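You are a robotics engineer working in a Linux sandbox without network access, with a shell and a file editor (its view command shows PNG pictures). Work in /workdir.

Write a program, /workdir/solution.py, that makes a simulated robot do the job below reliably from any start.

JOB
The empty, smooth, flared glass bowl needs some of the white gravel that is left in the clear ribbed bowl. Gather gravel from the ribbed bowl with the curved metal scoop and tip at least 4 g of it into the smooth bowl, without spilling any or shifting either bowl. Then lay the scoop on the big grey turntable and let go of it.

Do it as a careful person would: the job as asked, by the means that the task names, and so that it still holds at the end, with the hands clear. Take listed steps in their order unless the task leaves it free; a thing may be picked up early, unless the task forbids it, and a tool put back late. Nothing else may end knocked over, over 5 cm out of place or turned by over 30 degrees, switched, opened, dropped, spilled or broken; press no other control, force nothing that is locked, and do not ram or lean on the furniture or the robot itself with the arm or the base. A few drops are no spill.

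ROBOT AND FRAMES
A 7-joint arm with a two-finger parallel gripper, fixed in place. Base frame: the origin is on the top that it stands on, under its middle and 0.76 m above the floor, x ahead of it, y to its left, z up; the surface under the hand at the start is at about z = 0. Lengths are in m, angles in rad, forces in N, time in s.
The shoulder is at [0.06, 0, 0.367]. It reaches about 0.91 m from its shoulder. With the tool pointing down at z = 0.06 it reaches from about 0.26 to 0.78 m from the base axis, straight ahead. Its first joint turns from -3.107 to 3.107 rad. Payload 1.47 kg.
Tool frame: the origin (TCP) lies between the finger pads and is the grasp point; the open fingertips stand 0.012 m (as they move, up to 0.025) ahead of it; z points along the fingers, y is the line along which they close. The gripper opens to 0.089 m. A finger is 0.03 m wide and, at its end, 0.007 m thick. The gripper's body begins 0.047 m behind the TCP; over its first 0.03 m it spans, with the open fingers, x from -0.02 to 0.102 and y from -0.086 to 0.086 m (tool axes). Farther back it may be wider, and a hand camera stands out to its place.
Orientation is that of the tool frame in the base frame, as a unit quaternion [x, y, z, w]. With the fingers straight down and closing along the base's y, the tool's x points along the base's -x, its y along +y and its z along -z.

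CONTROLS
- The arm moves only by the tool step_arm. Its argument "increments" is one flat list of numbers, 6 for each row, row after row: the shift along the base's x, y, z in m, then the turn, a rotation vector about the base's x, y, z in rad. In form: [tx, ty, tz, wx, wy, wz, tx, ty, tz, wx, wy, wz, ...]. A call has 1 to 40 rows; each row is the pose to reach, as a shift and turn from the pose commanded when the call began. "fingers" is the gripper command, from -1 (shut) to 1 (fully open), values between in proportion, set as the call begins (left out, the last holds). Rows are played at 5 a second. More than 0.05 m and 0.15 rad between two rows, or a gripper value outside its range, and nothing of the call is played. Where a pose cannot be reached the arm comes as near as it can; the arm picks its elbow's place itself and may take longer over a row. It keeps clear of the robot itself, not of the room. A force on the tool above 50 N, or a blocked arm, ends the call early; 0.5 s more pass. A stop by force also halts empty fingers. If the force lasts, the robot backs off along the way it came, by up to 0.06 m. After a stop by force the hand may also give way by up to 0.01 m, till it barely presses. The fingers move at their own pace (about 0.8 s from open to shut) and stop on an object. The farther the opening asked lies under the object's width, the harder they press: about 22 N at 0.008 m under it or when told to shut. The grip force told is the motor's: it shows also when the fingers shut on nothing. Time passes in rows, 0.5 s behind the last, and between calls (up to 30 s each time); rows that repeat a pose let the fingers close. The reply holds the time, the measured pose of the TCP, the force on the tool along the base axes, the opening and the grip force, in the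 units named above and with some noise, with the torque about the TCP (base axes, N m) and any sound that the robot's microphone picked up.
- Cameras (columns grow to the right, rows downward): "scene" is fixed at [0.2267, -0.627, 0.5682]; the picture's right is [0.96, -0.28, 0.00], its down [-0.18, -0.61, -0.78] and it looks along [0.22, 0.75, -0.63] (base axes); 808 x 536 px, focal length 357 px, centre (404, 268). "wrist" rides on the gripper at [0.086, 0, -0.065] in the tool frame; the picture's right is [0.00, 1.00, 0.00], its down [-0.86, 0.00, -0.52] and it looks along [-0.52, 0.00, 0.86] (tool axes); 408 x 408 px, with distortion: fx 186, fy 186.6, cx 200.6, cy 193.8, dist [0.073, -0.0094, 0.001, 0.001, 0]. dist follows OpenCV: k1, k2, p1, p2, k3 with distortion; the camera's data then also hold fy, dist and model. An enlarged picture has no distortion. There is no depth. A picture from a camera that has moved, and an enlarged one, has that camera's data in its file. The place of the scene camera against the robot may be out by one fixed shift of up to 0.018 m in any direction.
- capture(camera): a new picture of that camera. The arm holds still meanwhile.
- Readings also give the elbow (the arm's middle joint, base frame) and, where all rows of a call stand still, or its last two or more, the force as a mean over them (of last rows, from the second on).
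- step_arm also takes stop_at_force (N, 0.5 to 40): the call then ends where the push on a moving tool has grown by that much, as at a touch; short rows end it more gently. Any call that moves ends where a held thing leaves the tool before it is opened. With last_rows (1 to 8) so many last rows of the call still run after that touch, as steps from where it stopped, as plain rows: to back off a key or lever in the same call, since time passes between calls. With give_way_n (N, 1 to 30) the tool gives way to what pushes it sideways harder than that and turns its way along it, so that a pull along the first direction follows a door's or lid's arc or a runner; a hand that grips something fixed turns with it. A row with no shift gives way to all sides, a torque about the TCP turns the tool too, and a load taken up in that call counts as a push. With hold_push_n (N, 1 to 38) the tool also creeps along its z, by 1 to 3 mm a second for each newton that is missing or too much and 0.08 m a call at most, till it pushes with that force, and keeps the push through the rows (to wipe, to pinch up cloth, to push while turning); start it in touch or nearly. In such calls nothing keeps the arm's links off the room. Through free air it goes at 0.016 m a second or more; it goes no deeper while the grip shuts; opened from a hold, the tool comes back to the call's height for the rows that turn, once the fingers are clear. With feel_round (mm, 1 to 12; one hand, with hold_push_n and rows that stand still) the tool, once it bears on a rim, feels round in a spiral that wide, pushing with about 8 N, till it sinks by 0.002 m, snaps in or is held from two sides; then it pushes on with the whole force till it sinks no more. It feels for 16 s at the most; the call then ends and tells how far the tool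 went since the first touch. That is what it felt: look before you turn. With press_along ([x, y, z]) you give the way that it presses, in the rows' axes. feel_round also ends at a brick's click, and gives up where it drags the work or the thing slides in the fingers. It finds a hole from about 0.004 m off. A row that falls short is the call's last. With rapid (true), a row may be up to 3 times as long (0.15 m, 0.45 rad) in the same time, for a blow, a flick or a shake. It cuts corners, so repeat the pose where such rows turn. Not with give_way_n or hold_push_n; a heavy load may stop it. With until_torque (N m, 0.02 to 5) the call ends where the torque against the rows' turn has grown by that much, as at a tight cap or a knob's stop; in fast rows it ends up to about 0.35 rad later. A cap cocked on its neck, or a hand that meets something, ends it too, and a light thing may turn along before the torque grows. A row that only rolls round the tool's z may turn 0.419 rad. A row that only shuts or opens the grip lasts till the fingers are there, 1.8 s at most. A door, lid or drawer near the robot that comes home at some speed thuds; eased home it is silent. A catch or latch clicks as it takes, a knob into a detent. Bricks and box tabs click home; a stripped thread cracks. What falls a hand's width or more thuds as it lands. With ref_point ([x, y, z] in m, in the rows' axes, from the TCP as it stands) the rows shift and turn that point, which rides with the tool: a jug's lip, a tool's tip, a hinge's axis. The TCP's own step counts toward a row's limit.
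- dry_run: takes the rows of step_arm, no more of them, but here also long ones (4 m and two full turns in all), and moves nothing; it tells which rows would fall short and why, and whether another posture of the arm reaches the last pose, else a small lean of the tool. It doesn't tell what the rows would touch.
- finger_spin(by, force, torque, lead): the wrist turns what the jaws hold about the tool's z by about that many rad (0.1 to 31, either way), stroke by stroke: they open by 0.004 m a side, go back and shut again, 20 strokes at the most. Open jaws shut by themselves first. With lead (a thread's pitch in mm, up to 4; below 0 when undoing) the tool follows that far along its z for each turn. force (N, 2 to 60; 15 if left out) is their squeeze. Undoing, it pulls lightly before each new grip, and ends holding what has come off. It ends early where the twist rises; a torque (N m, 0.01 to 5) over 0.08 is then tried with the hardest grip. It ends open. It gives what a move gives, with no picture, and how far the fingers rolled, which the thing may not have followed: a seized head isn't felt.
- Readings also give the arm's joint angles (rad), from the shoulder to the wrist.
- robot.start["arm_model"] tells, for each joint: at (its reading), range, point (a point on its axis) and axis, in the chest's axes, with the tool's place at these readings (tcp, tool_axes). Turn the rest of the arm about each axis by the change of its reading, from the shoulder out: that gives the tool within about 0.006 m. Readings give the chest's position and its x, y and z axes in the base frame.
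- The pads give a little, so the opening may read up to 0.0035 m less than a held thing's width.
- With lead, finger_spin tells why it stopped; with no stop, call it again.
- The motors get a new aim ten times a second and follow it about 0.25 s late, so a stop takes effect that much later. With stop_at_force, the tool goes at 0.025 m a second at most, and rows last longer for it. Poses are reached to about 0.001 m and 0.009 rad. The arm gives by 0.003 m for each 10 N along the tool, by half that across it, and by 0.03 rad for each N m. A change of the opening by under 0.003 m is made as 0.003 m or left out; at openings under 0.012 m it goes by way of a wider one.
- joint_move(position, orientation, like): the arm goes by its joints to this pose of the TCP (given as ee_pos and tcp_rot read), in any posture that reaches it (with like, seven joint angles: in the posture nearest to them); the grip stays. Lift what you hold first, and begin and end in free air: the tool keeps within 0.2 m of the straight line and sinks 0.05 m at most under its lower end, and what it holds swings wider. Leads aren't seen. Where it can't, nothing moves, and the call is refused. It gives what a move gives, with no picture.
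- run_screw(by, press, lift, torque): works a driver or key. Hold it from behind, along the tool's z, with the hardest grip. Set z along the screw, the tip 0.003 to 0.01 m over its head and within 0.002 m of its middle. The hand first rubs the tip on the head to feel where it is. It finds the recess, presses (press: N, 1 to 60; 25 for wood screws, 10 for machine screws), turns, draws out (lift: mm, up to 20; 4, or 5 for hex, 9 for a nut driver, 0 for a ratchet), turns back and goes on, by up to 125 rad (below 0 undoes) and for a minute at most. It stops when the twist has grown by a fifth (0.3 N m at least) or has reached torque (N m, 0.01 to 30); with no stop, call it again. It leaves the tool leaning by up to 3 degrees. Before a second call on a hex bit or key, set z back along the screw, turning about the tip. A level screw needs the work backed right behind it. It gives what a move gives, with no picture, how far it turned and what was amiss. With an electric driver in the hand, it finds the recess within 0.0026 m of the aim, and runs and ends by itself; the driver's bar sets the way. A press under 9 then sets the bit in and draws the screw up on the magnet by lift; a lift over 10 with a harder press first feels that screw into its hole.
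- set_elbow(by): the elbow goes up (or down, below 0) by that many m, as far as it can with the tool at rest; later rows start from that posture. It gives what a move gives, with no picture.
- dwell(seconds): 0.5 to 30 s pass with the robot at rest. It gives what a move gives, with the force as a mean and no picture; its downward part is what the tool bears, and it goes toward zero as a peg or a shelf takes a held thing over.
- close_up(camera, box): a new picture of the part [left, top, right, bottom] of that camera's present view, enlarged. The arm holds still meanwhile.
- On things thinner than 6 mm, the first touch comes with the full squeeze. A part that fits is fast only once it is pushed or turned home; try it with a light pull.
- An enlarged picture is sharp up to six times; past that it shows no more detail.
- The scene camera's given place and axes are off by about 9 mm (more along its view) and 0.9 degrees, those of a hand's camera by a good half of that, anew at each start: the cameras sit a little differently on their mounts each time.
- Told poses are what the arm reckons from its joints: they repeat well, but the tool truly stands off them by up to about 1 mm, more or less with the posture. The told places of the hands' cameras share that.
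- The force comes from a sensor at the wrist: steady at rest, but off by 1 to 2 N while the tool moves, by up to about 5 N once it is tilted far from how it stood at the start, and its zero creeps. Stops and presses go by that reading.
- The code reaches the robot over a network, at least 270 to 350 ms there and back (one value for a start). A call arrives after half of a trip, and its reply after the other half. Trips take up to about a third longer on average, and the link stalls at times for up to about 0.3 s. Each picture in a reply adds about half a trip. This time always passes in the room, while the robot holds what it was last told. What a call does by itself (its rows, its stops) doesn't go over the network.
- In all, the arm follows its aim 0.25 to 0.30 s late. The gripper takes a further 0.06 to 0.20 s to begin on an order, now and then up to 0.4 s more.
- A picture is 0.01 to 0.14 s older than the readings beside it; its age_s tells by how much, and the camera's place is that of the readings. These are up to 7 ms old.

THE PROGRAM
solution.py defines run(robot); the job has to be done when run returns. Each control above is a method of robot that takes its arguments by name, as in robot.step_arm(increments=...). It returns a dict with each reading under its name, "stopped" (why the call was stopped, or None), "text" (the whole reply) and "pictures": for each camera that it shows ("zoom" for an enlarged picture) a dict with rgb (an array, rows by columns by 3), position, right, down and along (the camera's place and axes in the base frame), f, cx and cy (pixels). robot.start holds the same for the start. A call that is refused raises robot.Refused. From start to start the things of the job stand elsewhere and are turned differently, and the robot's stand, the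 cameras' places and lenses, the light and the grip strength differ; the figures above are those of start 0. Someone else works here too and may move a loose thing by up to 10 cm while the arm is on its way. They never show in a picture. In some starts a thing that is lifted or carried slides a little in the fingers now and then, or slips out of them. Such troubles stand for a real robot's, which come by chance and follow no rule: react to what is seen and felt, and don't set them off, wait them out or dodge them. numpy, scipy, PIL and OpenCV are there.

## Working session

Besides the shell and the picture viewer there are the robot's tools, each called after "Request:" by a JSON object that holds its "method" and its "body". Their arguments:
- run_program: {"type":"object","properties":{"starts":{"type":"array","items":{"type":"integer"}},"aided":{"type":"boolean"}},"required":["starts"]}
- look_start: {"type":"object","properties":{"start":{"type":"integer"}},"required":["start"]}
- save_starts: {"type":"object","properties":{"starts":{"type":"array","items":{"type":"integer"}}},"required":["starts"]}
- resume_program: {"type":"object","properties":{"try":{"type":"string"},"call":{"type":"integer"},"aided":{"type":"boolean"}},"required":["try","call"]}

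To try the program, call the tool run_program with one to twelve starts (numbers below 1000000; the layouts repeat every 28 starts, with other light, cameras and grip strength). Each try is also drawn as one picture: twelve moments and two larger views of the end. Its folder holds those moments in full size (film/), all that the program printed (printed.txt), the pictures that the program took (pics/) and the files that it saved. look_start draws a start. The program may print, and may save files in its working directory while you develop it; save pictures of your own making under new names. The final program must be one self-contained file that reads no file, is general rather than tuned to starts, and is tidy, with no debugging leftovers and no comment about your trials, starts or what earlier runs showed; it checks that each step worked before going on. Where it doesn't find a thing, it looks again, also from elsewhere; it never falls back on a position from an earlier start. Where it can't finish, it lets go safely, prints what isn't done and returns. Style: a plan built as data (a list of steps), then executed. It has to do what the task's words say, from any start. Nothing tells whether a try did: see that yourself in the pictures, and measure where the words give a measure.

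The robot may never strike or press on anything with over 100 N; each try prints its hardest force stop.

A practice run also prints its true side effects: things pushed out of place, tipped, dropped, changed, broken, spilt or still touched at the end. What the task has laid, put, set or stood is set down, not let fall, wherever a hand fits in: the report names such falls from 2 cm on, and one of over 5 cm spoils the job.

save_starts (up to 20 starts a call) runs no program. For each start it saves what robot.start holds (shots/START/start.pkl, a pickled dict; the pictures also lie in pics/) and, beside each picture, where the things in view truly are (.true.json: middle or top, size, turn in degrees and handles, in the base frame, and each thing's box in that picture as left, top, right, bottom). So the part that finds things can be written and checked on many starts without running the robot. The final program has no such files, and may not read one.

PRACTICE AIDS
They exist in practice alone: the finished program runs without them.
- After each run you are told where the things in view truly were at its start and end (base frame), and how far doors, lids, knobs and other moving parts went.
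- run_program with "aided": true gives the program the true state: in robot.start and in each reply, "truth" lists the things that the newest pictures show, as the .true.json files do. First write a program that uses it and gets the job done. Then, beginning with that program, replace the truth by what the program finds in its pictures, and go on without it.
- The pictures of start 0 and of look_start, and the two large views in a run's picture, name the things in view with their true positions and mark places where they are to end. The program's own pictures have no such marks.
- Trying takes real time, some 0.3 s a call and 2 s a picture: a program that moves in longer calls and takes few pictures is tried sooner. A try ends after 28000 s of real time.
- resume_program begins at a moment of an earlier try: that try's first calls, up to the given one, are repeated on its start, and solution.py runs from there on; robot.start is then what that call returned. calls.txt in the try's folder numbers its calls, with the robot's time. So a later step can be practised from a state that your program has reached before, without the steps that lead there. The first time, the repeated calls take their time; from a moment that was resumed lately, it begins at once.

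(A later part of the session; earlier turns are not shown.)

```bash
cd /workdir; cat dev/p5_job.py
```

```text
# ---------------------------------------------------------------- moving

class Failed(Exception):
    """A step didn't work."""


class ScoopLost(Failed):
    """The scoop is no longer in the fingers."""


SLOW, STEADY, BRISK = (0.006, 0.04), (0.016, 0.06), (0.03, 0.1)


def finger_command(gap):
    return float(np.clip(2 * gap / OPEN - 1, -1, 1))


class Arm:
    """The robot's moves, each of them checked."""

    def __init__(self, robot):
        self.robot = robot
        self.reading = robot.start
        self.kinematics = Kinematics(robot.start)
        self.holding = None

    @property
    def joints(self):
        return np.array(self.reading["joint angles"])

    @property
    def tool(self):
        return pose(Rotation.from_quat(self.reading["tcp_rot"]).as_matrix(), self.reading["ee_pos"])

    @property
    def load(self):
        return SCOOP_BALLS if self.holding else FINGER_BALLS

    def has(self, hold):
        return hold.gaps[0] < self.reading["finger_gap"] < hold.gaps[1]

    def note(self, reading):
        self.reading = reading
        if self.holding and not self.has(self.holding):
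            self.holding = None
            raise ScoopLost("the scoop has left the fingers")

    def try_rows(self, aims, **options):
        """Go through the tool poses, and tell whether the last one was reached."""
        for first in range(0, len(aims), 40):
            now = self.tool
            rows = [np.r_[aim[:3, 3] - now[:3, 3], Rotation.from_matrix(aim[:3, :3] @ now[:3, :3].T).as_rotvec()]
                    for aim in aims[first:first + 40]]
            self.note(self.robot.step_arm(increments=np.ravel(rows).tolist(), **options))
            if self.reading["stopped"]:
                return False
        return np.linalg.norm(Kinematics.miss(self.tool[None], aims[-1])) < 0.012

    def try_keys(self, keys, grip, pace, **options):
        """Go from where the tool is to the first key, and on along the others."""
        aims = pose_steps(self.tool, key_pose(keys[0]) @ grip, *pace) + key_steps(keys, grip, *pace)
        return self.try_rows(aims, **options)

    def along(self, keys, grip, pace, **options):
        if not self.try_keys(keys, grip, pace, **options):
            raise Failed(f"the arm stopped short ({self.reading['stopped'] or 'out of reach'})")

    def rise_to(self, height):
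        aim = self.tool
        if aim[2, 3] < height:
            aim[2, 3] = height
            self.try_rows(pose_steps(self.tool, aim, *BRISK))

    def open_to(self, gap):
        self.holding = None
        self.try_rows([self.tool], fingers=finger_command(gap))

    def close(self, hold):
        self.open_to(0)
        if not self.has(hold):
            raise Failed("the fingers missed the scoop")
        self.holding = hold

    def travel(self, goal, room):
        """Go by the joints to a posture, in pieces short enough to keep to the line that was checked."""
        way = self.kinematics.way(self.joints, goal, room, self.load)
        if way is None:
            return False
        for last in way:
            first = self.joints
            count = int(np.ceil(np.abs(last - first).max() / 0.9))
            for joints in np.linspace(first, last, count + 1)[1:]:
                tool = self.kinematics.forward(joints[None])[0][0]
                self.note(self.robot.joint_move(position=tool[:3, 3].tolist(), like=joints.tolist(),
                                                orientation=Rotation.from_matrix(tool[:3, :3]).as_quat().tolist()))
                if self.reading["stopped"]:
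                    raise Failed(f"the arm was stopped ({self.reading['stopped']})")
        return True


# ---------------------------------------------------------------- the job

# A look is (the place looked at, the camera's height, the ways that it may face).
SURVEY = ([(0.62 * heading(way), 0.56, way + rad([0, 20, -20])) for way in rad([20, -25, 65])]
          + [(far * heading(rad(way)), 0.56, AZIMUTHS[::2])
             for far, way in ((0.75, 45), (0.75, 0), (0.42, 40), (0.42, -45), (0.45, 90), (0.42, 0), (0.75, 80))])
CARRY_TURNS = np.arange(-120, 121, 20)
CLEAR_HEIGHT = 0.26


class Job:
    """What is known of the table, and the steps of the job."""

    def __init__(self, robot):
        self.arm = Arm(robot)
        self.kinematics = self.arm.kinematics
        self.eyes = Eyes(self.arm)
        self.places = {}
        self.sought = set(THINGS)
        self.strokes = 0
        self.loaded = False
        self.grams = 0.0

    # What is known

    @property
    def room(self):
        return Room(self.places, self.eyes.scene_camera)

    @property
    def served(self):
        """Whether the smooth bowl holds enough, with a margin for pebbles miscounted."""
        return self.grams >= 1.5 * WANTED_GRAMS

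    @property
    def laid(self):
        return (not self.arm.holding and SCOOP not in self.sought
                and np.linalg.norm(self.places[SCOOP][:2] - self.places[TURNTABLE]) < 0.05)

    @property
    def needs_scoop(self):
        return not self.arm.holding and not (self.served and self.laid)

    def floor_at(self, place):
        on_turntable = TURNTABLE in self.places and np.linalg.norm(place[:2] - self.places[TURNTABLE]) < TURNTABLE.radius
        return TURNTABLE.height if on_turntable else 0.0

    def scoop_key(self, height, ahead=0.0):
        scoop = self.places[SCOOP]
        return level_key(scoop[:2] + ahead * heading(scoop[2]), scoop[2], self.floor_at(scoop) + height)

    def grip(self, roll=1.0):
        """The tool's pose in the lip's frame as the scoop now sits, with this share of its roll."""
        return np.linalg.inv(axis_in_tool(self.eyes.slide[None] * [1, 1, 1, 1, roll])[0] @ LIP_FROM_AXIS)

    # Getting about

    def routes(self, grip, legs, starts=None, tries=30):
        """Clear routes through the legs, from one of the starting keys or else from where the arm is."""
        joints = self.arm.joints
        if starts is None:
            routes = [Route(joints, joints, pose_key(self.arm.tool @ np.linalg.inv(grip)), 1.0)]
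        else:
            routes = routes_from(self.kinematics, self.room, grip, starts, joints, tries)
        for leg in legs:
            routes = extend_routes(self.kinematics, self.room, grip, routes, leg)
        return routes

    def begin(self, routes):
        """Travel to the start of the best route that can be got to, and return that route."""
        for route in routes[:8]:
            if self.arm.travel(route.first, self.room):
                return route
        raise Failed("there is no clear way")

    def look_at(self, place, height=0.42, ways=AZIMUTHS[::2]):
        """Point the hand's camera down at a place, with the fingers and a held scoop out of the line of sight."""
        way, back = (part.ravel() for part in np.meshgrid(ways, [0, 0.1, 0.2]))
        turns = turn(2, way) @ leaning_tool(rad(-5 if self.arm.holding else 25) + np.arctan2(back, height))
        cameras = np.c_[place[:2] - back[:, None] * heading(way), np.full(len(way), height)]
        joints, which, _ = self.kinematics.postures(pose(turns, cameras - turns @ WRIST_CAMERA), self.room, 12)
        ease = self.kinematics.free_ease(joints, self.room, self.arm.load)
        worth = np.minimum(ease, 0.8) - 0.1 * np.linalg.norm(joints - self.arm.joints, axis=1) - 2 * back[which]
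        return any(self.arm.travel(joints[i], self.room) for i in np.argsort(-worth)[:6] if ease[i] > 0)

    # Looking

    def see(self, thing, view, leeway=np.inf):
        """Bring a thing's place up to date. It is a failure if it is gone, or has moved by more than the leeway."""
        before = self.places[thing]
        floor, least = (self.floor_at(before), 0.5) if thing is SCOOP else (0.0, 0.25)
        if view.share_seen(outline_at(thing, before, floor)) < least:
            return
        place = self.eyes.follow(view, thing, before, least, floor)
        if place is None:
            self.sought.add(thing)
            raise Failed(f"the {thing.name} isn't seen where it was")
        self.places[thing] = place
        if np.linalg.norm(place[:2] - before[:2]) + 0.1 * np.abs(wrap(place[2:] - before[2:])).sum() > leeway:
            if not self.loaded:
                self.sought.add(thing)
            raise Failed(f"the {thing.name} has moved")

    def see_from_above(self, thing):
        if not self.look_at(self.places[thing]):
            raise Failed(f"the {thing.name} can't be looked at")
        view = self.eyes.table_view()
        self.see(thing, view)
        return view

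    def see_blade(self):
        """See how the scoop sits in the grip, and tell how many pebbles show in it."""
        pebbles = self.eyes.study_blade()
        if pebbles is None:
            raise Failed("the scoop doesn't sit in the grip as it should")
        return pebbles

    def looks(self, leads):
        """Where to look: where the sought things were last seen, then all over the table, following up leads."""
        yield from [(self.places[thing], 0.48) for thing in THINGS if thing in self.sought and thing in self.places]
        for i, look in enumerate(SURVEY):
            yield look
            for thing in THINGS:
                if i >= 2 and thing in self.sought and thing in leads:
                    yield leads.pop(thing)[0], 0.48

    def find_things(self):
        self.arm.rise_to(CLEAR_HEIGHT if self.places else 0.4)
        leads = {}
        for look in self.looks(leads):
            if self.look_at(*look):
                view = self.eyes.table_view()
                for thing in [thing for thing in THINGS if thing in self.sought]:
                    place, agreement = self.eyes.identify(view, thing, self.floor_at)
                    if agreement >= thing.sure:
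                        self.places[thing] = place
                        self.sought.remove(thing)
                    elif agreement > leads.get(thing, (None, 0.8 * thing.sure))[1]:
                        leads[thing] = place, agreement
            if not self.sought:
                return
        raise Failed("not seen: " + ", ".join(thing.name for thing in THINGS if thing in self.sought))

    # Taking the scoop

    def reach_for_scoop(self, hold, height=0.0, ahead=0.0):
        """From over the scoop, bring the open fingers down round it, looking on the way."""
        for level, opening in ((0.04, OPEN), (height, hold.opening)):
            self.see(SCOOP, self.eyes.view(), leeway=0.025)
            self.arm.along([self.scoop_key(level, ahead)], hold.grip, STEADY, stop_at_force=8, fingers=finger_command(opening))

    def taking_routes(self):
        floor = self.floor_at(self.places[SCOOP])
        return self.routes(WORKING_GRIP, [down_and_up(floor, CARRY_HEIGHT)], [self.scoop_key(HOVER)], tries=100)

    def present_scoop(self):
        """If the working hold has no room where the scoop lies, turn and shift the scoop on the table."""
        scoop = self.places[SCOOP]
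        if self.floor_at(scoop) or any(route.ease > 0.35 for route in self.taking_routes()):
            return
        legs = [down_and_up(0, 0.006), slide_along(better_rests(self.kinematics, self.room, scoop[:2], scoop[2]))]
        ways = [(route.worth - 0.06 * i, i, route) for i, hold in enumerate(TURNING_HOLDS)
                for route in self.routes(hold.grip, legs, [self.scoop_key(HOVER)])[:1]]
        if not ways:
            return
        _, i, route = max(ways)
        hold, keys = TURNING_HOLDS[i], self.begin([route]).legs[1]
        self.reach_for_scoop(hold)
        self.arm.close(hold)
        self.arm.along(keys[1:-1], hold.grip, STEADY)
        self.places[SCOOP] = scoop_place(keys[-1])
        self.arm.open_to(hold.opening)
        self.arm.along(keys[-1:], hold.grip, BRISK)
        self.arm.open_to(OPEN)

    def take_scoop(self):
        """Take the handle at its bulge: the fingertips first nudge the blade's back wall, to be sure of that place."""
        self.begin(self.taking_routes())
        self.reach_for_scoop(WORKING_HOLD, height=0.003, ahead=-0.004)
        self.arm.open_to(0.032)
        self.arm.try_keys([self.scoop_key(0.003, ahead=0.010)], WORKING_GRIP, SLOW, stop_at_force=8)
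        self.arm.along([self.scoop_key(0.003, ahead=0.005), self.scoop_key(0, ahead=0.005)], WORKING_GRIP, SLOW)
        self.arm.close(WORKING_HOLD)
        self.arm.along([self.scoop_key(0.015, ahead=0.005)], WORKING_GRIP, SLOW)
        if self.eyes.study_blade() is None or abs(self.eyes.slide[2]) > rad(8):
            self.arm.try_keys([self.scoop_key(0, ahead=0.005)], WORKING_GRIP, SLOW, stop_at_force=4)
            self.arm.open_to(WORKING_HOLD.opening)
            raise Failed("the scoop sits badly in the fingers")
        self.arm.rise_to(CARRY_HEIGHT + 0.04)

    # Moving the gravel

    def gravel_routes(self, starts=None):
        deeper = 0.004 * min(self.strokes, 2)
        legs = [stroke_through(self.places[RIBBED], deeper), go_over(self.places[FLARED], CARRY_TURNS), tip_into(self.places[FLARED])]
        return self.routes(self.grip(), legs, starts)

    def gather(self):
        """Draw the scoop through the top of the gravel, gently enough to leave the bowl in its place."""
        self.begin(self.gravel_routes([carry_key(self.places[RIBBED], way) for way in AZIMUTHS]))
        self.see_blade()
        self.see(RIBBED, self.eyes.table_view(), leeway=0.025)
        keys, grip = self.begin(self.gravel_routes()).legs[0], self.grip()
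        self.arm.along(keys[:2], grip, STEADY)
        self.see(RIBBED, self.eyes.table_view(), leeway=0.02)
        self.strokes += 1
        for i in range(1, len(keys) - 3):
            self.arm.along(keys[i:i + 2], grip, SLOW, stop_at_force=7)
        self.arm.along(keys[-3:], grip, SLOW)
        if self.see_blade() < 2:
            raise Failed("the scoop came up with too little gravel")
        self.loaded = True

    def tip_over(self, bowl):
        """Carry the gravel level to a bowl, and tip it in from just over the rim."""
        route = self.begin(self.routes(self.grip(), [go_over(self.places[bowl], CARRY_TURNS), tip_into(self.places[bowl])]))
        self.arm.along(route.legs[0], self.grip(), STEADY)
        self.see_blade()
        self.see(bowl, self.eyes.table_view(), leeway=0.025)
        keys, grip = self.begin(self.routes(self.grip(), [tip_into(self.places[bowl])])).legs[0], self.grip()
        self.arm.along(keys[:3], grip, STEADY)
        self.see(bowl, self.eyes.table_view(), leeway=0.015)
        self.arm.along(keys[2:4], grip, STEADY)
        self.loaded = False
        self.arm.along(keys[3:5], grip, SLOW)
        for _ in range(3):
            self.arm.note(self.arm.robot.dwell(seconds=1.0))
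            if not self.eyes.study_blade():
                break
            self.arm.try_rows([key_pose(with_height(keys[4], keys[4, 2] + up)) @ grip for up in (0.015, 0, 0.015, 0, 0)])
        self.arm.along(keys[4:], grip, STEADY)

    def tip(self):
        self.tip_over(FLARED)

    def tip_back(self):
        self.tip_over(RIBBED)

    def measure(self):
        view = self.see_from_above(FLARED)
        self.grams = PEBBLE_GRAMS * self.eyes.count_pebbles(view, self.places[FLARED])
        if not self.served:
            raise Failed(f"only about {self.grams:.0f} g show in the smooth bowl")

    # Putting the scoop down

    def set_down(self, middle, ways):
        """Lower the level scoop till it touches, open the fingers and draw the hand up."""
        floor = self.floor_at(middle)
        starts = [level_key(middle, way, floor + 0.11) for way in ways]
        key = self.begin(self.routes(self.grip(roll=0), [down_and_up(floor, floor + 0.11)], starts)).legs[0][0]
        self.arm.along([with_height(key, floor + 0.05)], self.grip(roll=0), STEADY)
        self.eyes.study_blade()
        grip = self.grip(roll=0)
        self.arm.try_keys([with_height(key, floor + 0.02), with_height(key, floor - 0.005)], grip, SLOW, stop_at_force=3)
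        if (self.arm.tool @ np.linalg.inv(grip))[2, 3] > floor + 0.012:
            raise Failed("the scoop met something on the way down")
        self.places[SCOOP] = scoop_place(key)
        self.arm.open_to(0.06)
        self.arm.rise_to(CLEAR_HEIGHT)
        self.arm.open_to(OPEN)

    def lay_scoop(self):
        self.see_from_above(TURNTABLE)
        self.set_down(self.places[TURNTABLE], AZIMUTHS)

    def check_scoop(self):
        self.see_from_above(SCOOP)
        if not self.laid:
            raise Failed("the scoop doesn't lie on the turntable")

    # When something has gone wrong

    def recover(self, trouble):
        """Draw the hand up. Unless it has the scoop in the working hold, open it and count the scoop as lost."""
        if isinstance(trouble, ScoopLost):
            self.places[SCOOP] = np.r_[self.arm.tool[:2, 3], 0]
        if self.arm.holding is not WORKING_HOLD:
            self.arm.open_to(max(self.arm.reading["finger_gap"] + 0.01, 0.05))
            self.loaded = False
            self.sought.add(SCOOP)
        self.arm.rise_to(CLEAR_HEIGHT)
        if not self.arm.holding:
            self.arm.open_to(OPEN)

    def put_back(self):
        self.set_down(self.places[SCOOP][:2], self.places[SCOOP][2:])


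@dataclass(frozen=True)
class Step:
    aim: str
    action: callable
    needed: callable = lambda job: True


PLAN = [
    Step("tip the gravel back, to be free to look round", Job.tip_back, lambda job: job.loaded and job.sought),
    Step("find the things", Job.find_things, lambda job: job.sought),
    Step("turn the scoop to the hand", Job.present_scoop, lambda job: job.needs_scoop),
    Step("take the scoop", Job.take_scoop, lambda job: job.needs_scoop),
    Step("gather gravel from the ribbed bowl", Job.gather, lambda job: not job.served and not job.loaded),
    Step("tip the gravel into the smooth bowl", Job.tip, lambda job: job.loaded),
    Step("see that the smooth bowl holds enough", Job.measure, lambda job: not job.served),
    Step("lay the scoop on the turntable", Job.lay_scoop, lambda job: job.arm.holding),
    Step("see that the scoop lies on the turntable", Job.check_scoop),
]
GIVING_UP = [
    Step("tip the gravel back", Job.tip_back, lambda job: job.loaded),
    Step("lay the scoop on the turntable", Job.lay_scoop, lambda job: job.arm.holding),
    Step("put the scoop back on the table", Job.put_back, lambda job: job.arm.holding),
]
ROUNDS = 12


def carry_out(job, steps):
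    """Do the steps that are still needed, in their order, and tell whether all of them worked."""
    refused = job.arm.robot.Refused
    for step in steps:
        try:
            if step.needed(job):
                step.action(job)
        except (Failed, refused) as trouble:
            print(f"Could not {step.aim}: {trouble}.")
            try:
                job.recover(trouble)
            except (Failed, refused):
                job.recover(ScoopLost())
            return False
    return True


def run(robot):
    job = Job(robot)
    if any(carry_out(job, PLAN) for _ in range(ROUNDS)):
        print(f"Done: at least {job.grams:.0f} g of gravel show in the smooth bowl, and the scoop lies on the turntable.")
        return
    for step in GIVING_UP:
        carry_out(job, [step])
    if not job.served:
        print(f"Not done: only about {job.grams:.0f} g of gravel were seen in the smooth bowl.")
    if not job.laid:
        print("Not done: the scoop has not been seen to lie on the turntable.")
```

```bash
cd /workdir; cat dev/p1_geom.py dev/p3_plan.py dev/p4_legs.py
```

```text
from dataclasses import dataclass
from functools import partial

import cv2
import numpy as np
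from scipy.optimize import least_squares
from scipy.spatial.transform import Rotation

rad = np.radians


# ---------------------------------------------------------------- the things

@dataclass(frozen=True)
class Thing:
    """A thing's size and looks.

    Its outline has to agree with a picture by sure to be recognised, and by near to be followed.
    grain bounds how grainy its middle looks.
    """
    name: str
    radius: float
    height: float
    sure: float
    near: float
    grain: tuple = None


RIBBED = Thing("ribbed bowl", 0.107, 0.087, 0.65, 0.45, (0.025, 1.0))
FLARED = Thing("smooth bowl", 0.089, 0.093, 0.8, 0.58)
TURNTABLE = Thing("turntable", 0.118, 0.027, 0.68, 0.52, (0.0, 0.015))
SCOOP = Thing("scoop", 0.11, 0.035, 0.77, 0.6)
THINGS = (RIBBED, TURNTABLE, FLARED, SCOOP)

PEBBLE_RADIUS = 0.004
PEBBLE_GRAMS = 0.85
WANTED_GRAMS = 4.0

# Scoop frame: x from the handle to the lip, z up, origin under the middle of its length.
SCOOP_LIP = np.array([0.1095, 0.0, 0.0])
HANDLE_HEIGHT = 0.025


# ---------------------------------------------------------------- poses

def turn(axis, angle):
    """Rotation matrices about the x (0), y (1) or z (2) axis."""
    angle = np.asarray(angle, float)
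    i, j = (axis + 1) % 3, (axis + 2) % 3
    out = np.zeros(angle.shape + (3, 3))
    out[..., axis, axis] = 1
    out[..., i, i] = out[..., j, j] = np.cos(angle)
    out[..., j, i] = np.sin(angle)
    out[..., i, j] = -np.sin(angle)
    return out


def pose(rotation, position):
    out = np.zeros(np.shape(rotation)[:-2] + (4, 4))
    out[..., :3, :3] = rotation
    out[..., :3, 3] = position
    out[..., 3, 3] = 1
    return out


def carry_points(frame, points):
    """Points given in a frame, in that frame's parent."""
    return points @ np.swapaxes(frame[..., :3, :3], -1, -2) + frame[..., None, :3, 3]


def heading(angle):
    return np.stack([np.cos(angle), np.sin(angle)], -1)


def wrap(angle):
    return (angle + np.pi) % (2 * np.pi) - np.pi


def leaning_tool(lean):
    """Tool axes with the camera on the +x side and the fingers leaning that way from straight down."""
    return turn(1, -lean) @ np.diag([1.0, -1.0, -1.0])


def key_pose(key):
    """A key is (x, y, z, azimuth, forward tilt, leftward tilt): the pose of the scoop's lip."""
    key = np.asarray(key, float)
    side = np.arctan2(key[..., 5], key[..., 4])
    tilt = np.hypot(key[..., 4], key[..., 5])
    return pose(turn(2, key[..., 3] + side) @ turn(1, tilt) @ turn(2, -side), key[..., :3])


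def grip_at(x, z, lean):
    """The tool's pose in the lip's frame when its TCP is at (x, z) of the scoop."""
    return pose(leaning_tool(lean), np.array([x, 0.0, z]) - SCOOP_LIP)


def key_steps(keys, grip, shift, angle):
    """Tool poses along one or many lines of keys, no farther apart than shift and angle."""
    keys = np.asarray(keys, float)
    out = []
    for i in range(keys.shape[-2] - 1):
        a, b = keys[..., i, :], keys[..., i + 1, :]
        probe = key_pose([a + (b - a) * t for t in np.linspace(0, 1, 9)]) @ grip
        length = np.linalg.norm(np.diff(probe[..., :3, 3], axis=0), axis=-1).sum(0).max()
        length = max(length, np.linalg.norm((b - a)[..., :3], axis=-1).max())
        swing = np.linalg.norm((b - a)[..., 3:], axis=-1).max()
        count = max(1, int(np.ceil(max(length / shift, swing / angle))))
        out += [key_pose(a + (b - a) * k / count) @ grip for k in range(1, count + 1)]
    return out


def pose_key(frame):
    """The key of a pose of the lip."""
    up = frame[:3, 2]
    way, tilt = np.arctan2(up[1], up[0]), np.arccos(np.clip(up[2], -1, 1))
    level = turn(2, way) @ turn(1, -tilt) @ turn(2, -way) @ frame[:3, :3]
    azimuth = np.arctan2(level[1, 0], level[0, 0])
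    return np.r_[frame[:3, 3], azimuth, tilt * heading(way - azimuth)]


def pose_steps(first, last, shift, angle):
    """Poses on the straight way from the first to the last, no farther apart than shift and angle."""
    move = last[:3, 3] - first[:3, 3]
    spin = Rotation.from_matrix(last[:3, :3] @ first[:3, :3].T).as_rotvec()
    count = max(1, int(np.ceil(max(np.linalg.norm(move) / shift, np.linalg.norm(spin) / angle))))
    return [pose(Rotation.from_rotvec(share * spin).as_matrix() @ first[:3, :3], first[:3, 3] + share * move)
            for share in np.arange(1, count + 1) / count]


# ---------------------------------------------------------------- the arm and the room

# Balls (x, y, z, radius) in the tool frame that cover the hand, its camera and the last link.
HAND_BALLS = np.array([
    [0, 0.03, -0.07, 0.026], [0, -0.03, -0.07, 0.026], [0, 0, -0.115, 0.045],
    [-0.043, 0, -0.118, 0.03], [0.092, 0, -0.075, 0.025],
    [0, 0, -0.165, 0.05], [0, 0, -0.24, 0.058]])
CAMERA_BALL = 4
FINGER_BALLS = np.array([[0, side * y, z, 0.025] for side in (-1, 1) for y, z in ((0.035, 0), (0.06, -0.045))])
WRIST_RADIUS = 0.058
LINK_RADIUS = 0.065


def gap_to_segment(points, a, b):
    ab = (b - a)[:, None]
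    t = np.clip(((points - a[:, None]) * ab).sum(-1) / (ab * ab).sum(-1), 0, 1)
    return np.linalg.norm(points - a[:, None] - t[..., None] * ab, axis=-1)


def gap_to_prism(side, above):
    """Distance to an upright solid, from how far a point is beside it and above it."""
    return np.hypot(np.maximum(side, 0), np.maximum(above, 0)) + np.minimum(np.maximum(side, above), 0)


class Room:
    """What the arm has to keep off: its stand, the table, the round things and the clutter behind them."""

    def __init__(self, places, scene_camera):
        self.places = {thing: place for thing, place in places.items() if thing is not SCOOP}
        self.scene_camera = scene_camera
        self.row = None
        if RIBBED in places and TURNTABLE in places:
            along = places[TURNTABLE] - places[RIBBED]
            along = along / np.linalg.norm(along)
            back = np.array([-along[1], along[0]])
            self.row = (places[TURNTABLE], along, back * np.sign(back @ places[TURNTABLE]))

    def stand_gap(self, points):
        x, y, z = np.moveaxis(points, -1, 0)
        plate = gap_to_prism(gap_to_prism(np.abs(x) - 0.14, np.abs(y - 0.045) - 0.17), z - 0.1)
        return np.minimum(plate, np.hypot(x + 0.1, y - 0.17) - 0.035)

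    def gap_on_table(self, points):
        """How far points on the table are from the things, the stand and the bounds of the free strip."""
        xy = points[..., :2]
        origin, along, back = self.row
        behind = (xy - origin) @ back
        gaps = [np.linalg.norm(xy - place, axis=-1) - thing.radius for thing, place in self.places.items()]
        return np.min(gaps + [self.stand_gap(points), 0.42 + behind, -behind, 0.16 - (xy - origin) @ along], axis=0)

    def gap(self, points):
        xy, z = points[..., :2], points[..., 2]
        gaps = [z, self.stand_gap(points), np.linalg.norm(points - self.scene_camera, axis=-1) - 0.06]
        for thing, place in self.places.items():
            gaps.append(gap_to_prism(np.linalg.norm(xy - place, axis=-1) - thing.radius, z - thing.height))
        if self.row is None:
            far = np.linalg.norm(xy, axis=-1)
            gaps += [z - 0.25, gap_to_prism(0.55 - far, z - 0.42), 0.69 - far]
        else:
            origin, along, back = self.row
            past, behind = (xy - origin) @ along, (xy - origin) @ back
            gaps += [gap_to_prism(0.12 - behind, z - 0.13), gap_to_prism(0.16 - behind, z - 0.24),
                     gap_to_prism(0.13 - past, z - 0.05), 0.42 - behind,
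                     gap_to_prism(gap_to_prism(0.1 - behind, 0.2 - past), z - 0.45)]
        return np.min(gaps, axis=0)


class Kinematics:
    """The arm's model, for many postures at once. It follows a path with the least joint motion."""

    def __init__(self, start):
        model = start["arm_model"]
        chest = pose(np.array(start["chest axes"]).T, start["chest position"])
        self.zero = np.array(model["at"])
        self.low, self.high = np.array(model["range"]).T
        self.points = carry_points(chest, np.array(model["point"]))
        self.axes = np.array(model["axis"]) @ chest[:3, :3].T
        self.axes /= np.linalg.norm(self.axes, axis=1, keepdims=True)
        self.cross = np.swapaxes(np.cross(self.axes[:, None], np.eye(3)), 1, 2)
        self.tool = chest @ pose(Rotation.from_matrix(np.array(model["tool_axes"]).T).as_matrix(), model["tcp"])

    def forward(self, joints):
        angle = (joints - self.zero)[..., None, None]
        spins = np.eye(3) + np.sin(angle) * self.cross + (1 - np.cos(angle)) * (self.cross @ self.cross)
        rotation, shift = np.tile(np.eye(3), (len(joints), 1, 1)), np.zeros((len(joints), 3))
        points, axes = [], []
        for i in range(7):
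            points.append(rotation @ self.points[i] + shift)
            axes.append(rotation @ self.axes[i])
            rotation = rotation @ spins[:, i]
            shift = points[-1] - rotation @ self.points[i]
        return pose(rotation, shift) @ self.tool, np.stack(points, 1), np.stack(axes, 1)

    @staticmethod
    def miss(tool, aim):
        spin = aim[..., :3, :3] @ np.swapaxes(tool[:, :3, :3], 1, 2)
        axis = np.stack([spin[:, 2, 1] - spin[:, 1, 2], spin[:, 0, 2] - spin[:, 2, 0], spin[:, 1, 0] - spin[:, 0, 1]], 1)
        size = np.linalg.norm(axis, axis=1, keepdims=True) + 1e-9
        angle = np.arctan2(size, np.trace(spin, axis1=1, axis2=2)[:, None] - 1)
        return np.concatenate([aim[..., :3, 3] - tool[:, :3, 3], 0.3 * angle * axis / size], 1)

    def approach(self, joints, aim, rounds):
        for _ in range(rounds):
            tool, points, axes = self.forward(joints)
            jacobian = np.concatenate([np.cross(axes, tool[:, None, :3, 3] - points), 0.3 * axes], 2)
            square = np.swapaxes(jacobian, 1, 2) @ jacobian + 1e-4 * np.eye(6)
            step = (jacobian @ np.linalg.solve(square, self.miss(tool, aim)[..., None]))[..., 0]
            step /= np.maximum(1, np.abs(step).max(1, keepdims=True) / 0.5)
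            joints = np.clip(joints + step, self.low, self.high)
        return joints

    def ease(self, joints, aim, room):
        """How much room to spare each posture has at the aim: 0 is none, 1 is plenty."""
        tool, points, axes = self.forward(joints)
        shoulder, elbow, wrist = points[:, 1], points[:, 3], points[:, 5]
        ends = np.concatenate([carry_points(tool, HAND_BALLS[:, :3]),
                               np.stack([wrist + 0.03 * axes[:, 5], wrist - 0.03 * axes[:, 5]], 1)], 1)
        radii = np.r_[HAND_BALLS[:, 3], WRIST_RADIUS, WRIST_RADIUS]
        links = np.stack([elbow + t * (wrist - elbow) for t in (0, 0.25, 0.5, 0.75)], 1)
        foot = shoulder - [0, 0, 0.27]
        own = np.minimum(gap_to_segment(ends, foot, shoulder), gap_to_segment(ends, shoulder, elbow))
        forearm = gap_to_segment(ends[:, [CAMERA_BALL]], elbow, wrist)[:, 0]
        return np.min([
            (room.gap(ends) - radii).min(1) / 0.02,
            (room.gap(links).min(1) - LINK_RADIUS) / 0.05,
            ((own - radii).min(1) - 0.085) / 0.04,
            (gap_to_segment(links[:, 2:], foot, shoulder).min(1) - 0.085 - LINK_RADIUS) / 0.04,
            (forearm - 0.085) / 0.03,
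            (np.minimum(joints - self.low, self.high - joints).min(1) - 0.08) / 0.3,
            (joints[:, 3] - 0.6) / 0.35,
            (elbow[:, 2] - 0.33) / 0.08,
            (0.003 - np.linalg.norm(self.miss(tool, aim), axis=1)) / 0.002], axis=0)

    def free_ease(self, joints, room, load):
        """The ease in free air, where the balls that stand for the fingers or their load count too."""
        tool, points, _ = self.forward(joints)
        balls = carry_points(tool, load[:, :3])
        shoulder, elbow, wrist = points[:, 1], points[:, 3], points[:, 5]
        own = np.min([gap_to_segment(balls, a, b) for a, b in
                      ((shoulder - [0, 0, 0.27], shoulder), (shoulder, elbow), (elbow, wrist))], axis=0)
        return np.min([self.ease(joints, tool, room), ((room.gap(balls) - load[:, 3]).min(1) - 0.02) / 0.03,
                       ((own - load[:, 3]).min(1) - 0.09) / 0.04], axis=0)

    def line_ease(self, first, last, room, load):
        """The least ease on straight lines in joint space; a tight end doesn't count against its line."""
        first, last = np.broadcast_arrays(first, last)
        share = np.linspace(0, 1, int(np.abs(last - first).max() / 0.12) + 3)[:, None, None]
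        ease = self.free_ease((first + share * (last - first)).reshape(-1, 7), room, load).reshape(len(share), -1)
        return (ease + np.maximum(0, 0.4 - np.minimum(ease[0], ease[-1]))).min(0)

    def way(self, first, last, room, load):
        """Postures that lead from the first to the last one, straight or by way of a high one."""
        if self.line_ease(first[None], last[None], room, load)[0] > 0.2:
            return [last]
        random = np.random.default_rng(1)
        vias = first + random.uniform(0.2, 0.8, (1500, 1)) * (last - first)
        vias += random.normal(size=(1500, 7)) * random.uniform(0.1, 0.9, (1500, 1))
        vias = vias[self.free_ease(vias, room, load) > 0.7]
        vias = vias[np.argsort(np.linalg.norm(vias - first, axis=1) + np.linalg.norm(vias - last, axis=1))]
        for some in (vias[:40], vias[40:160]):
            if len(some):
                clear = np.minimum(self.line_ease(first, some, room, load), self.line_ease(some, last, room, load))
                if clear.max() > 0.2:
                    return [some[np.argmax(clear > 0.2)], last]
        return None

    def follow(self, joints, aims, room):
        """The last postures, the least ease on the way, and how far the joints went."""
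        ease, travel = np.full(len(joints), np.inf), np.zeros(len(joints))
        for aim in aims:
            moved = self.approach(joints, aim, 2)
            step = np.abs(moved - joints).max(1)
            joints, travel = moved, travel + step
            ease = np.min([ease, self.ease(joints, aim, room), (0.6 - step) / 0.25], axis=0)
        return joints, ease, travel

    def postures(self, aims, room, tries=40):
        """Distinct clear postures at each of the aims, with the index of their aim and their ease."""
        which = np.repeat(np.arange(len(aims)), tries)
        spread = np.random.default_rng(0).uniform(-1, 1, (len(which), 7))
        joints = np.array([0, 0.3, 0, 1.9, 0, 0.5, 0]) + spread * [0.9, 0.6, 1.2, 0.8, 2.8, 1.6, 2.8]
        joints[:, 0] += np.arctan2(aims[which, 1, 3], aims[which, 0, 3])
        joints = self.approach(np.clip(joints, self.low, self.high), aims[which], 25)
        ease = self.ease(joints, aims[which], room)
        keep = distinct(np.flatnonzero(ease > 0), ease, np.c_[which, np.round(joints / 0.7)])
        return joints[keep], which[keep], ease[keep]


def distinct(indices, worth, kinds):
    """The best index of each kind, best first."""
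    indices = indices[np.argsort(-worth[indices], kind="stable")]
    return indices[np.sort(np.unique(kinds[indices], axis=0, return_index=True)[1])]


@dataclass
class Route:
    """A way through some legs: the first and last posture, and the choice and keys of each leg."""
    first: np.ndarray
    last: np.ndarray
    key: np.ndarray
    ease: float
    cost: float = 0.0
    choices: tuple = ()
    legs: tuple = ()

    @property
    def worth(self):
        return min(self.ease, 1.0) - self.cost


def extend_routes(kinematics, room, grip, routes, leg, width=60):
    """Go on from each route by each option of a leg, and keep the best of those that are clear.

    leg(key) lists its options as (choice, cost, keys), all with the same number of keys.
    """
    options = [(route, *option) for route in routes for option in leg(route.key)]
    if not options:
        return []
    keys = np.array([np.vstack([route.key, line]) for route, _, _, line in options])
    joints = np.array([route.last for route, *_ in options])
    ease, travel = np.array([route.ease for route, *_ in options]), np.zeros(len(options))
    alive = np.arange(len(options))
    for i in range(keys.shape[1] - 1):
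        aims = key_steps(keys[alive, i:i + 2], grip, 0.05, 0.16)
        joints[alive], spare, moved = kinematics.follow(joints[alive], aims, room)
        ease[alive] = np.minimum(ease[alive], spare)
        travel[alive] += moved
        alive = alive[ease[alive] > 0]
        if not len(alive):
            return []
    longer = [Route(route.first, joints[i], keys[i, -1], ease[i], route.cost + cost + 0.015 * travel[i],
                    route.choices + (choice,), route.legs + (keys[i],))
              for i in alive for route, choice, cost, _ in [options[i]]]
    kinds = np.c_[np.round(keys[alive, -1, 3:] / 0.1), np.round(joints[alive] / 0.7)]
    best = distinct(np.arange(len(longer)), np.array([route.worth for route in longer]), kinds)
    return [longer[i] for i in best[:width]]



def routes_from(kinematics, room, grip, keys, near, tries=30):
    """Routes that begin at the keys in any clear posture; those far from the posture near cost more."""
    keys = np.array(keys)
    joints, which, ease = kinematics.postures(key_pose(keys) @ grip, room, tries)
    return [Route(q, q, keys[i], e, 0.03 * np.linalg.norm(q - near)) for q, i, e in zip(joints, which, ease)]


# ---------------------------------------------------------------- the scoop's paths

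OPEN = 0.089


@dataclass(frozen=True)
class Hold:
    """A way to take the scoop: the tool's pose in the lip's frame, the opening before, and the gaps that it shuts to."""
    grip: np.ndarray
    opening: float = 0.055
    gaps: tuple = (0.014, 0.025)


def turning_hold(x, lean, roll, side=0, **options):
    """A hold at x along the scoop; with a roll of 180 the camera is on the handle's side."""
    axis = np.array([x, 0, HANDLE_HEIGHT]) - SCOOP_LIP
    axes = turn(0, rad(side)) @ leaning_tool(rad(lean)) @ turn(2, rad(roll))
    return Hold(pose(axes, axis - (0.009 if side else 0.007 if lean else 0.003) * axes[:, 2]), **options)


# The working hold takes the handle at its bulge, so that the handle's end bears on the palm.
WORKING_GRIP = grip_at(-0.055, 0.028, rad(60))
WORKING_HOLD = Hold(WORKING_GRIP)
# Holds that only serve to turn the scoop on the table, the best first.
TURNING_HOLDS = (
    [turning_hold(-0.085, lean, roll) for lean, roll in ((25, 0), (0, 0), (-20, 180), (0, 180), (45, 0), (-40, 180))]
    + [turning_hold(-0.05, lean, roll) for lean, roll in ((0, 0), (-20, 180))]
    + [turning_hold(-0.08, 0, roll, side, opening=0.04) for side in (20, -20) for roll in (0, 180)]
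    + [turning_hold(0.02, lean, roll, opening=OPEN, gaps=(0.06, 0.082))
       for lean, roll in ((0, 0), (0, 180), (25, 0), (-25, 180))])
SCOOP_BALLS = np.c_[carry_points(np.linalg.inv(WORKING_GRIP), np.array([[x, 0, 0.018] for x in (-0.025, -0.065, -0.105)])),
                    np.full(3, 0.04)]
SCOOP_CORNERS = np.array([[0, 0, 0], [-0.02, 0.038, 0], [-0.02, -0.038, 0], [-0.075, 0.038, 0], [-0.075, -0.038, 0],
                          [-0.13, 0.038, 0], [-0.13, -0.038, 0], [-0.175, 0, 0], [-0.22, 0, 0]])
HOVER = 0.09
CARRY_HEIGHT = 0.16
CARRY_TILT = rad(-4)
AZIMUTHS = rad(np.arange(-180, 180, 15))

# A stroke is (cost, its bearing to the left of the scoop, the lip's way as (past the bowl's middle, height, tilt)).
STEEP = [(-0.04, 0.075, 68), (-0.04, 0.034, 68), (0.015, 0.029, 60), (0.043, 0.037, 35), (0.056, 0.058, 14)]
SLANT = [(-0.04, 0.075, 55), (-0.037, 0.033, 55), (0.02, 0.028, 50), (0.047, 0.037, 33), (0.058, 0.058, 14)]
SIDEWAYS = [(-0.04, 0.085, 65), (-0.04, 0.046, 65), (0.017, 0.041, 60), (0.037, 0.046, 45), (0.047, 0.069, 22)]
STROKES = [(0, 0, STEEP), (0.1, 0, SLANT), (0.2, 50, SIDEWAYS), (0.2, -50, SIDEWAYS)]
# The way of the edge that the gravel runs over, as (tilt, height).
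TIPPING = [(0, 0.16), (45, 0.13), (80, 0.105), (125, 0.09)]


def level_key(middle, azimuth, height):
    """The key of a level scoop whose middle is at the given place."""
    return np.r_[middle + SCOOP_LIP[0] * heading(azimuth), height, azimuth, 0, 0]


def scoop_place(key):
    return np.r_[key[:2] - SCOOP_LIP[0] * heading(key[3]), key[3]]


def carry_key(lip, azimuth):
    return np.r_[lip, CARRY_HEIGHT, azimuth, CARRY_TILT, 0]


def with_height(key, height):
    return np.r_[key[:2], height, key[3:]]


def go_over(place, turns):
    """The leg that takes the level scoop over a place."""
    return lambda key: [(None, 0.05 * abs(by), [carry_key(place, key[3] + by)]) for by in rad(turns)]


def stroke_through(bowl, deeper):
    """The leg that draws the scoop through the gravel and lifts it out level."""
    def leg(key):
        azimuth, options = key[3], []
        for cost, side, way in STROKES:
            middle = bowl + 0.04 * abs(np.sin(rad(side))) * heading(azimuth)
            keys = [np.r_[middle + past * heading(azimuth + rad(side)), z - deeper, azimuth, rad(tilt) * heading(rad(side))]
                    for past, z, tilt in way]
            out = np.r_[bowl + 0.06 * heading(azimuth), 0.115, azimuth, 0, 0]
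            options.append((None, cost, [with_height(keys[0], 0.125), *keys, out, carry_key(out[:2], azimuth)]))
        return options
    return leg


def tip_into(bowl):
    """The leg that tips the scoop over a bowl, ahead or to a side, and then lifts it away."""
    def leg(key):
        options = []
        for side in rad([0, 35, -35, 60, -60]):
            edge = np.array([-0.008, 0.033 * np.sin(side), 0.028])
            for drift in rad([0, 45, -45]):
                keys = []
                for tilt, height in TIPPING:
                    attitude = np.r_[key[3] + drift * (tilt / TIPPING[-1][0]) ** 2, rad(tilt) * heading(side)]
                    offset = key_pose(np.r_[0, 0, 0, attitude])[:3, :3] @ edge
                    keys.append(np.r_[np.r_[bowl, height] - offset, attitude])
                options.append((None, 0.1 * abs(side) + 0.05 * abs(drift), [*keys, with_height(keys[-1], 0.16)]))
        return options
    return leg


def down_and_up(low, high):
    """The leg that lowers the scoop, or the hand that is to take it, and raises it again."""
    return lambda key: [(None, 0, [with_height(key, low), with_height(key, high)])]


def slide_keys(middle, azimuth, shift, by):
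    """The scoop's way just over the table, as it shifts and turns about its middle."""
    return np.array([level_key(middle + np.sqrt(share) * shift, azimuth + share * by, 0.006)
                     for share in np.linspace(0, 1, 9) ** 1.5])


def better_rests(kinematics, room, middle, azimuth):
    """Near ways over the table, as (cost, keys), that end where the working grip has plenty of room."""
    shifts = [np.zeros(2)] + [far * heading(way) for far in (0.04, 0.08, 0.13, 0.19) for way in AZIMUTHS[::2]]
    moves = [(shift, by) for shift in shifts for by in rad(np.arange(-180, 181, 20))]
    ways = np.array([slide_keys(middle, azimuth, *move) for move in moves])
    points = carry_points(key_pose(ways), SCOOP_CORNERS)
    gaps = room.gap_on_table(points).min(2)
    free = np.flatnonzero((gaps.min(1) > np.minimum(gaps[:, 0] - 0.003, 0.018)) & (gaps[:, -1] > 0.035))
    if not len(free):
        return []
    rests = key_pose([with_height(ways[i, -1], 0) for i in free]) @ WORKING_GRIP
    _, which, ease = kinematics.postures(rests, room, tries=10)
    best = np.zeros(len(free))
    np.maximum.at(best, which, ease)
    costs = [(2 * np.linalg.norm(moves[i][0]) + 0.08 * abs(moves[i][1]) + 1 - min(spare, 1), i)
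             for i, spare in zip(free, best) if spare > 0.6]
    return [(cost, ways[i]) for cost, i in sorted(costs)[:60]]


def slide_along(ways):
    """The leg that moves the scoop along one of the ways, sets it down and raises the hand."""
    return lambda key: [(None, cost, [*way, with_height(way[-1], 0), with_height(way[-1], HOVER)]) for cost, way in ways]
```

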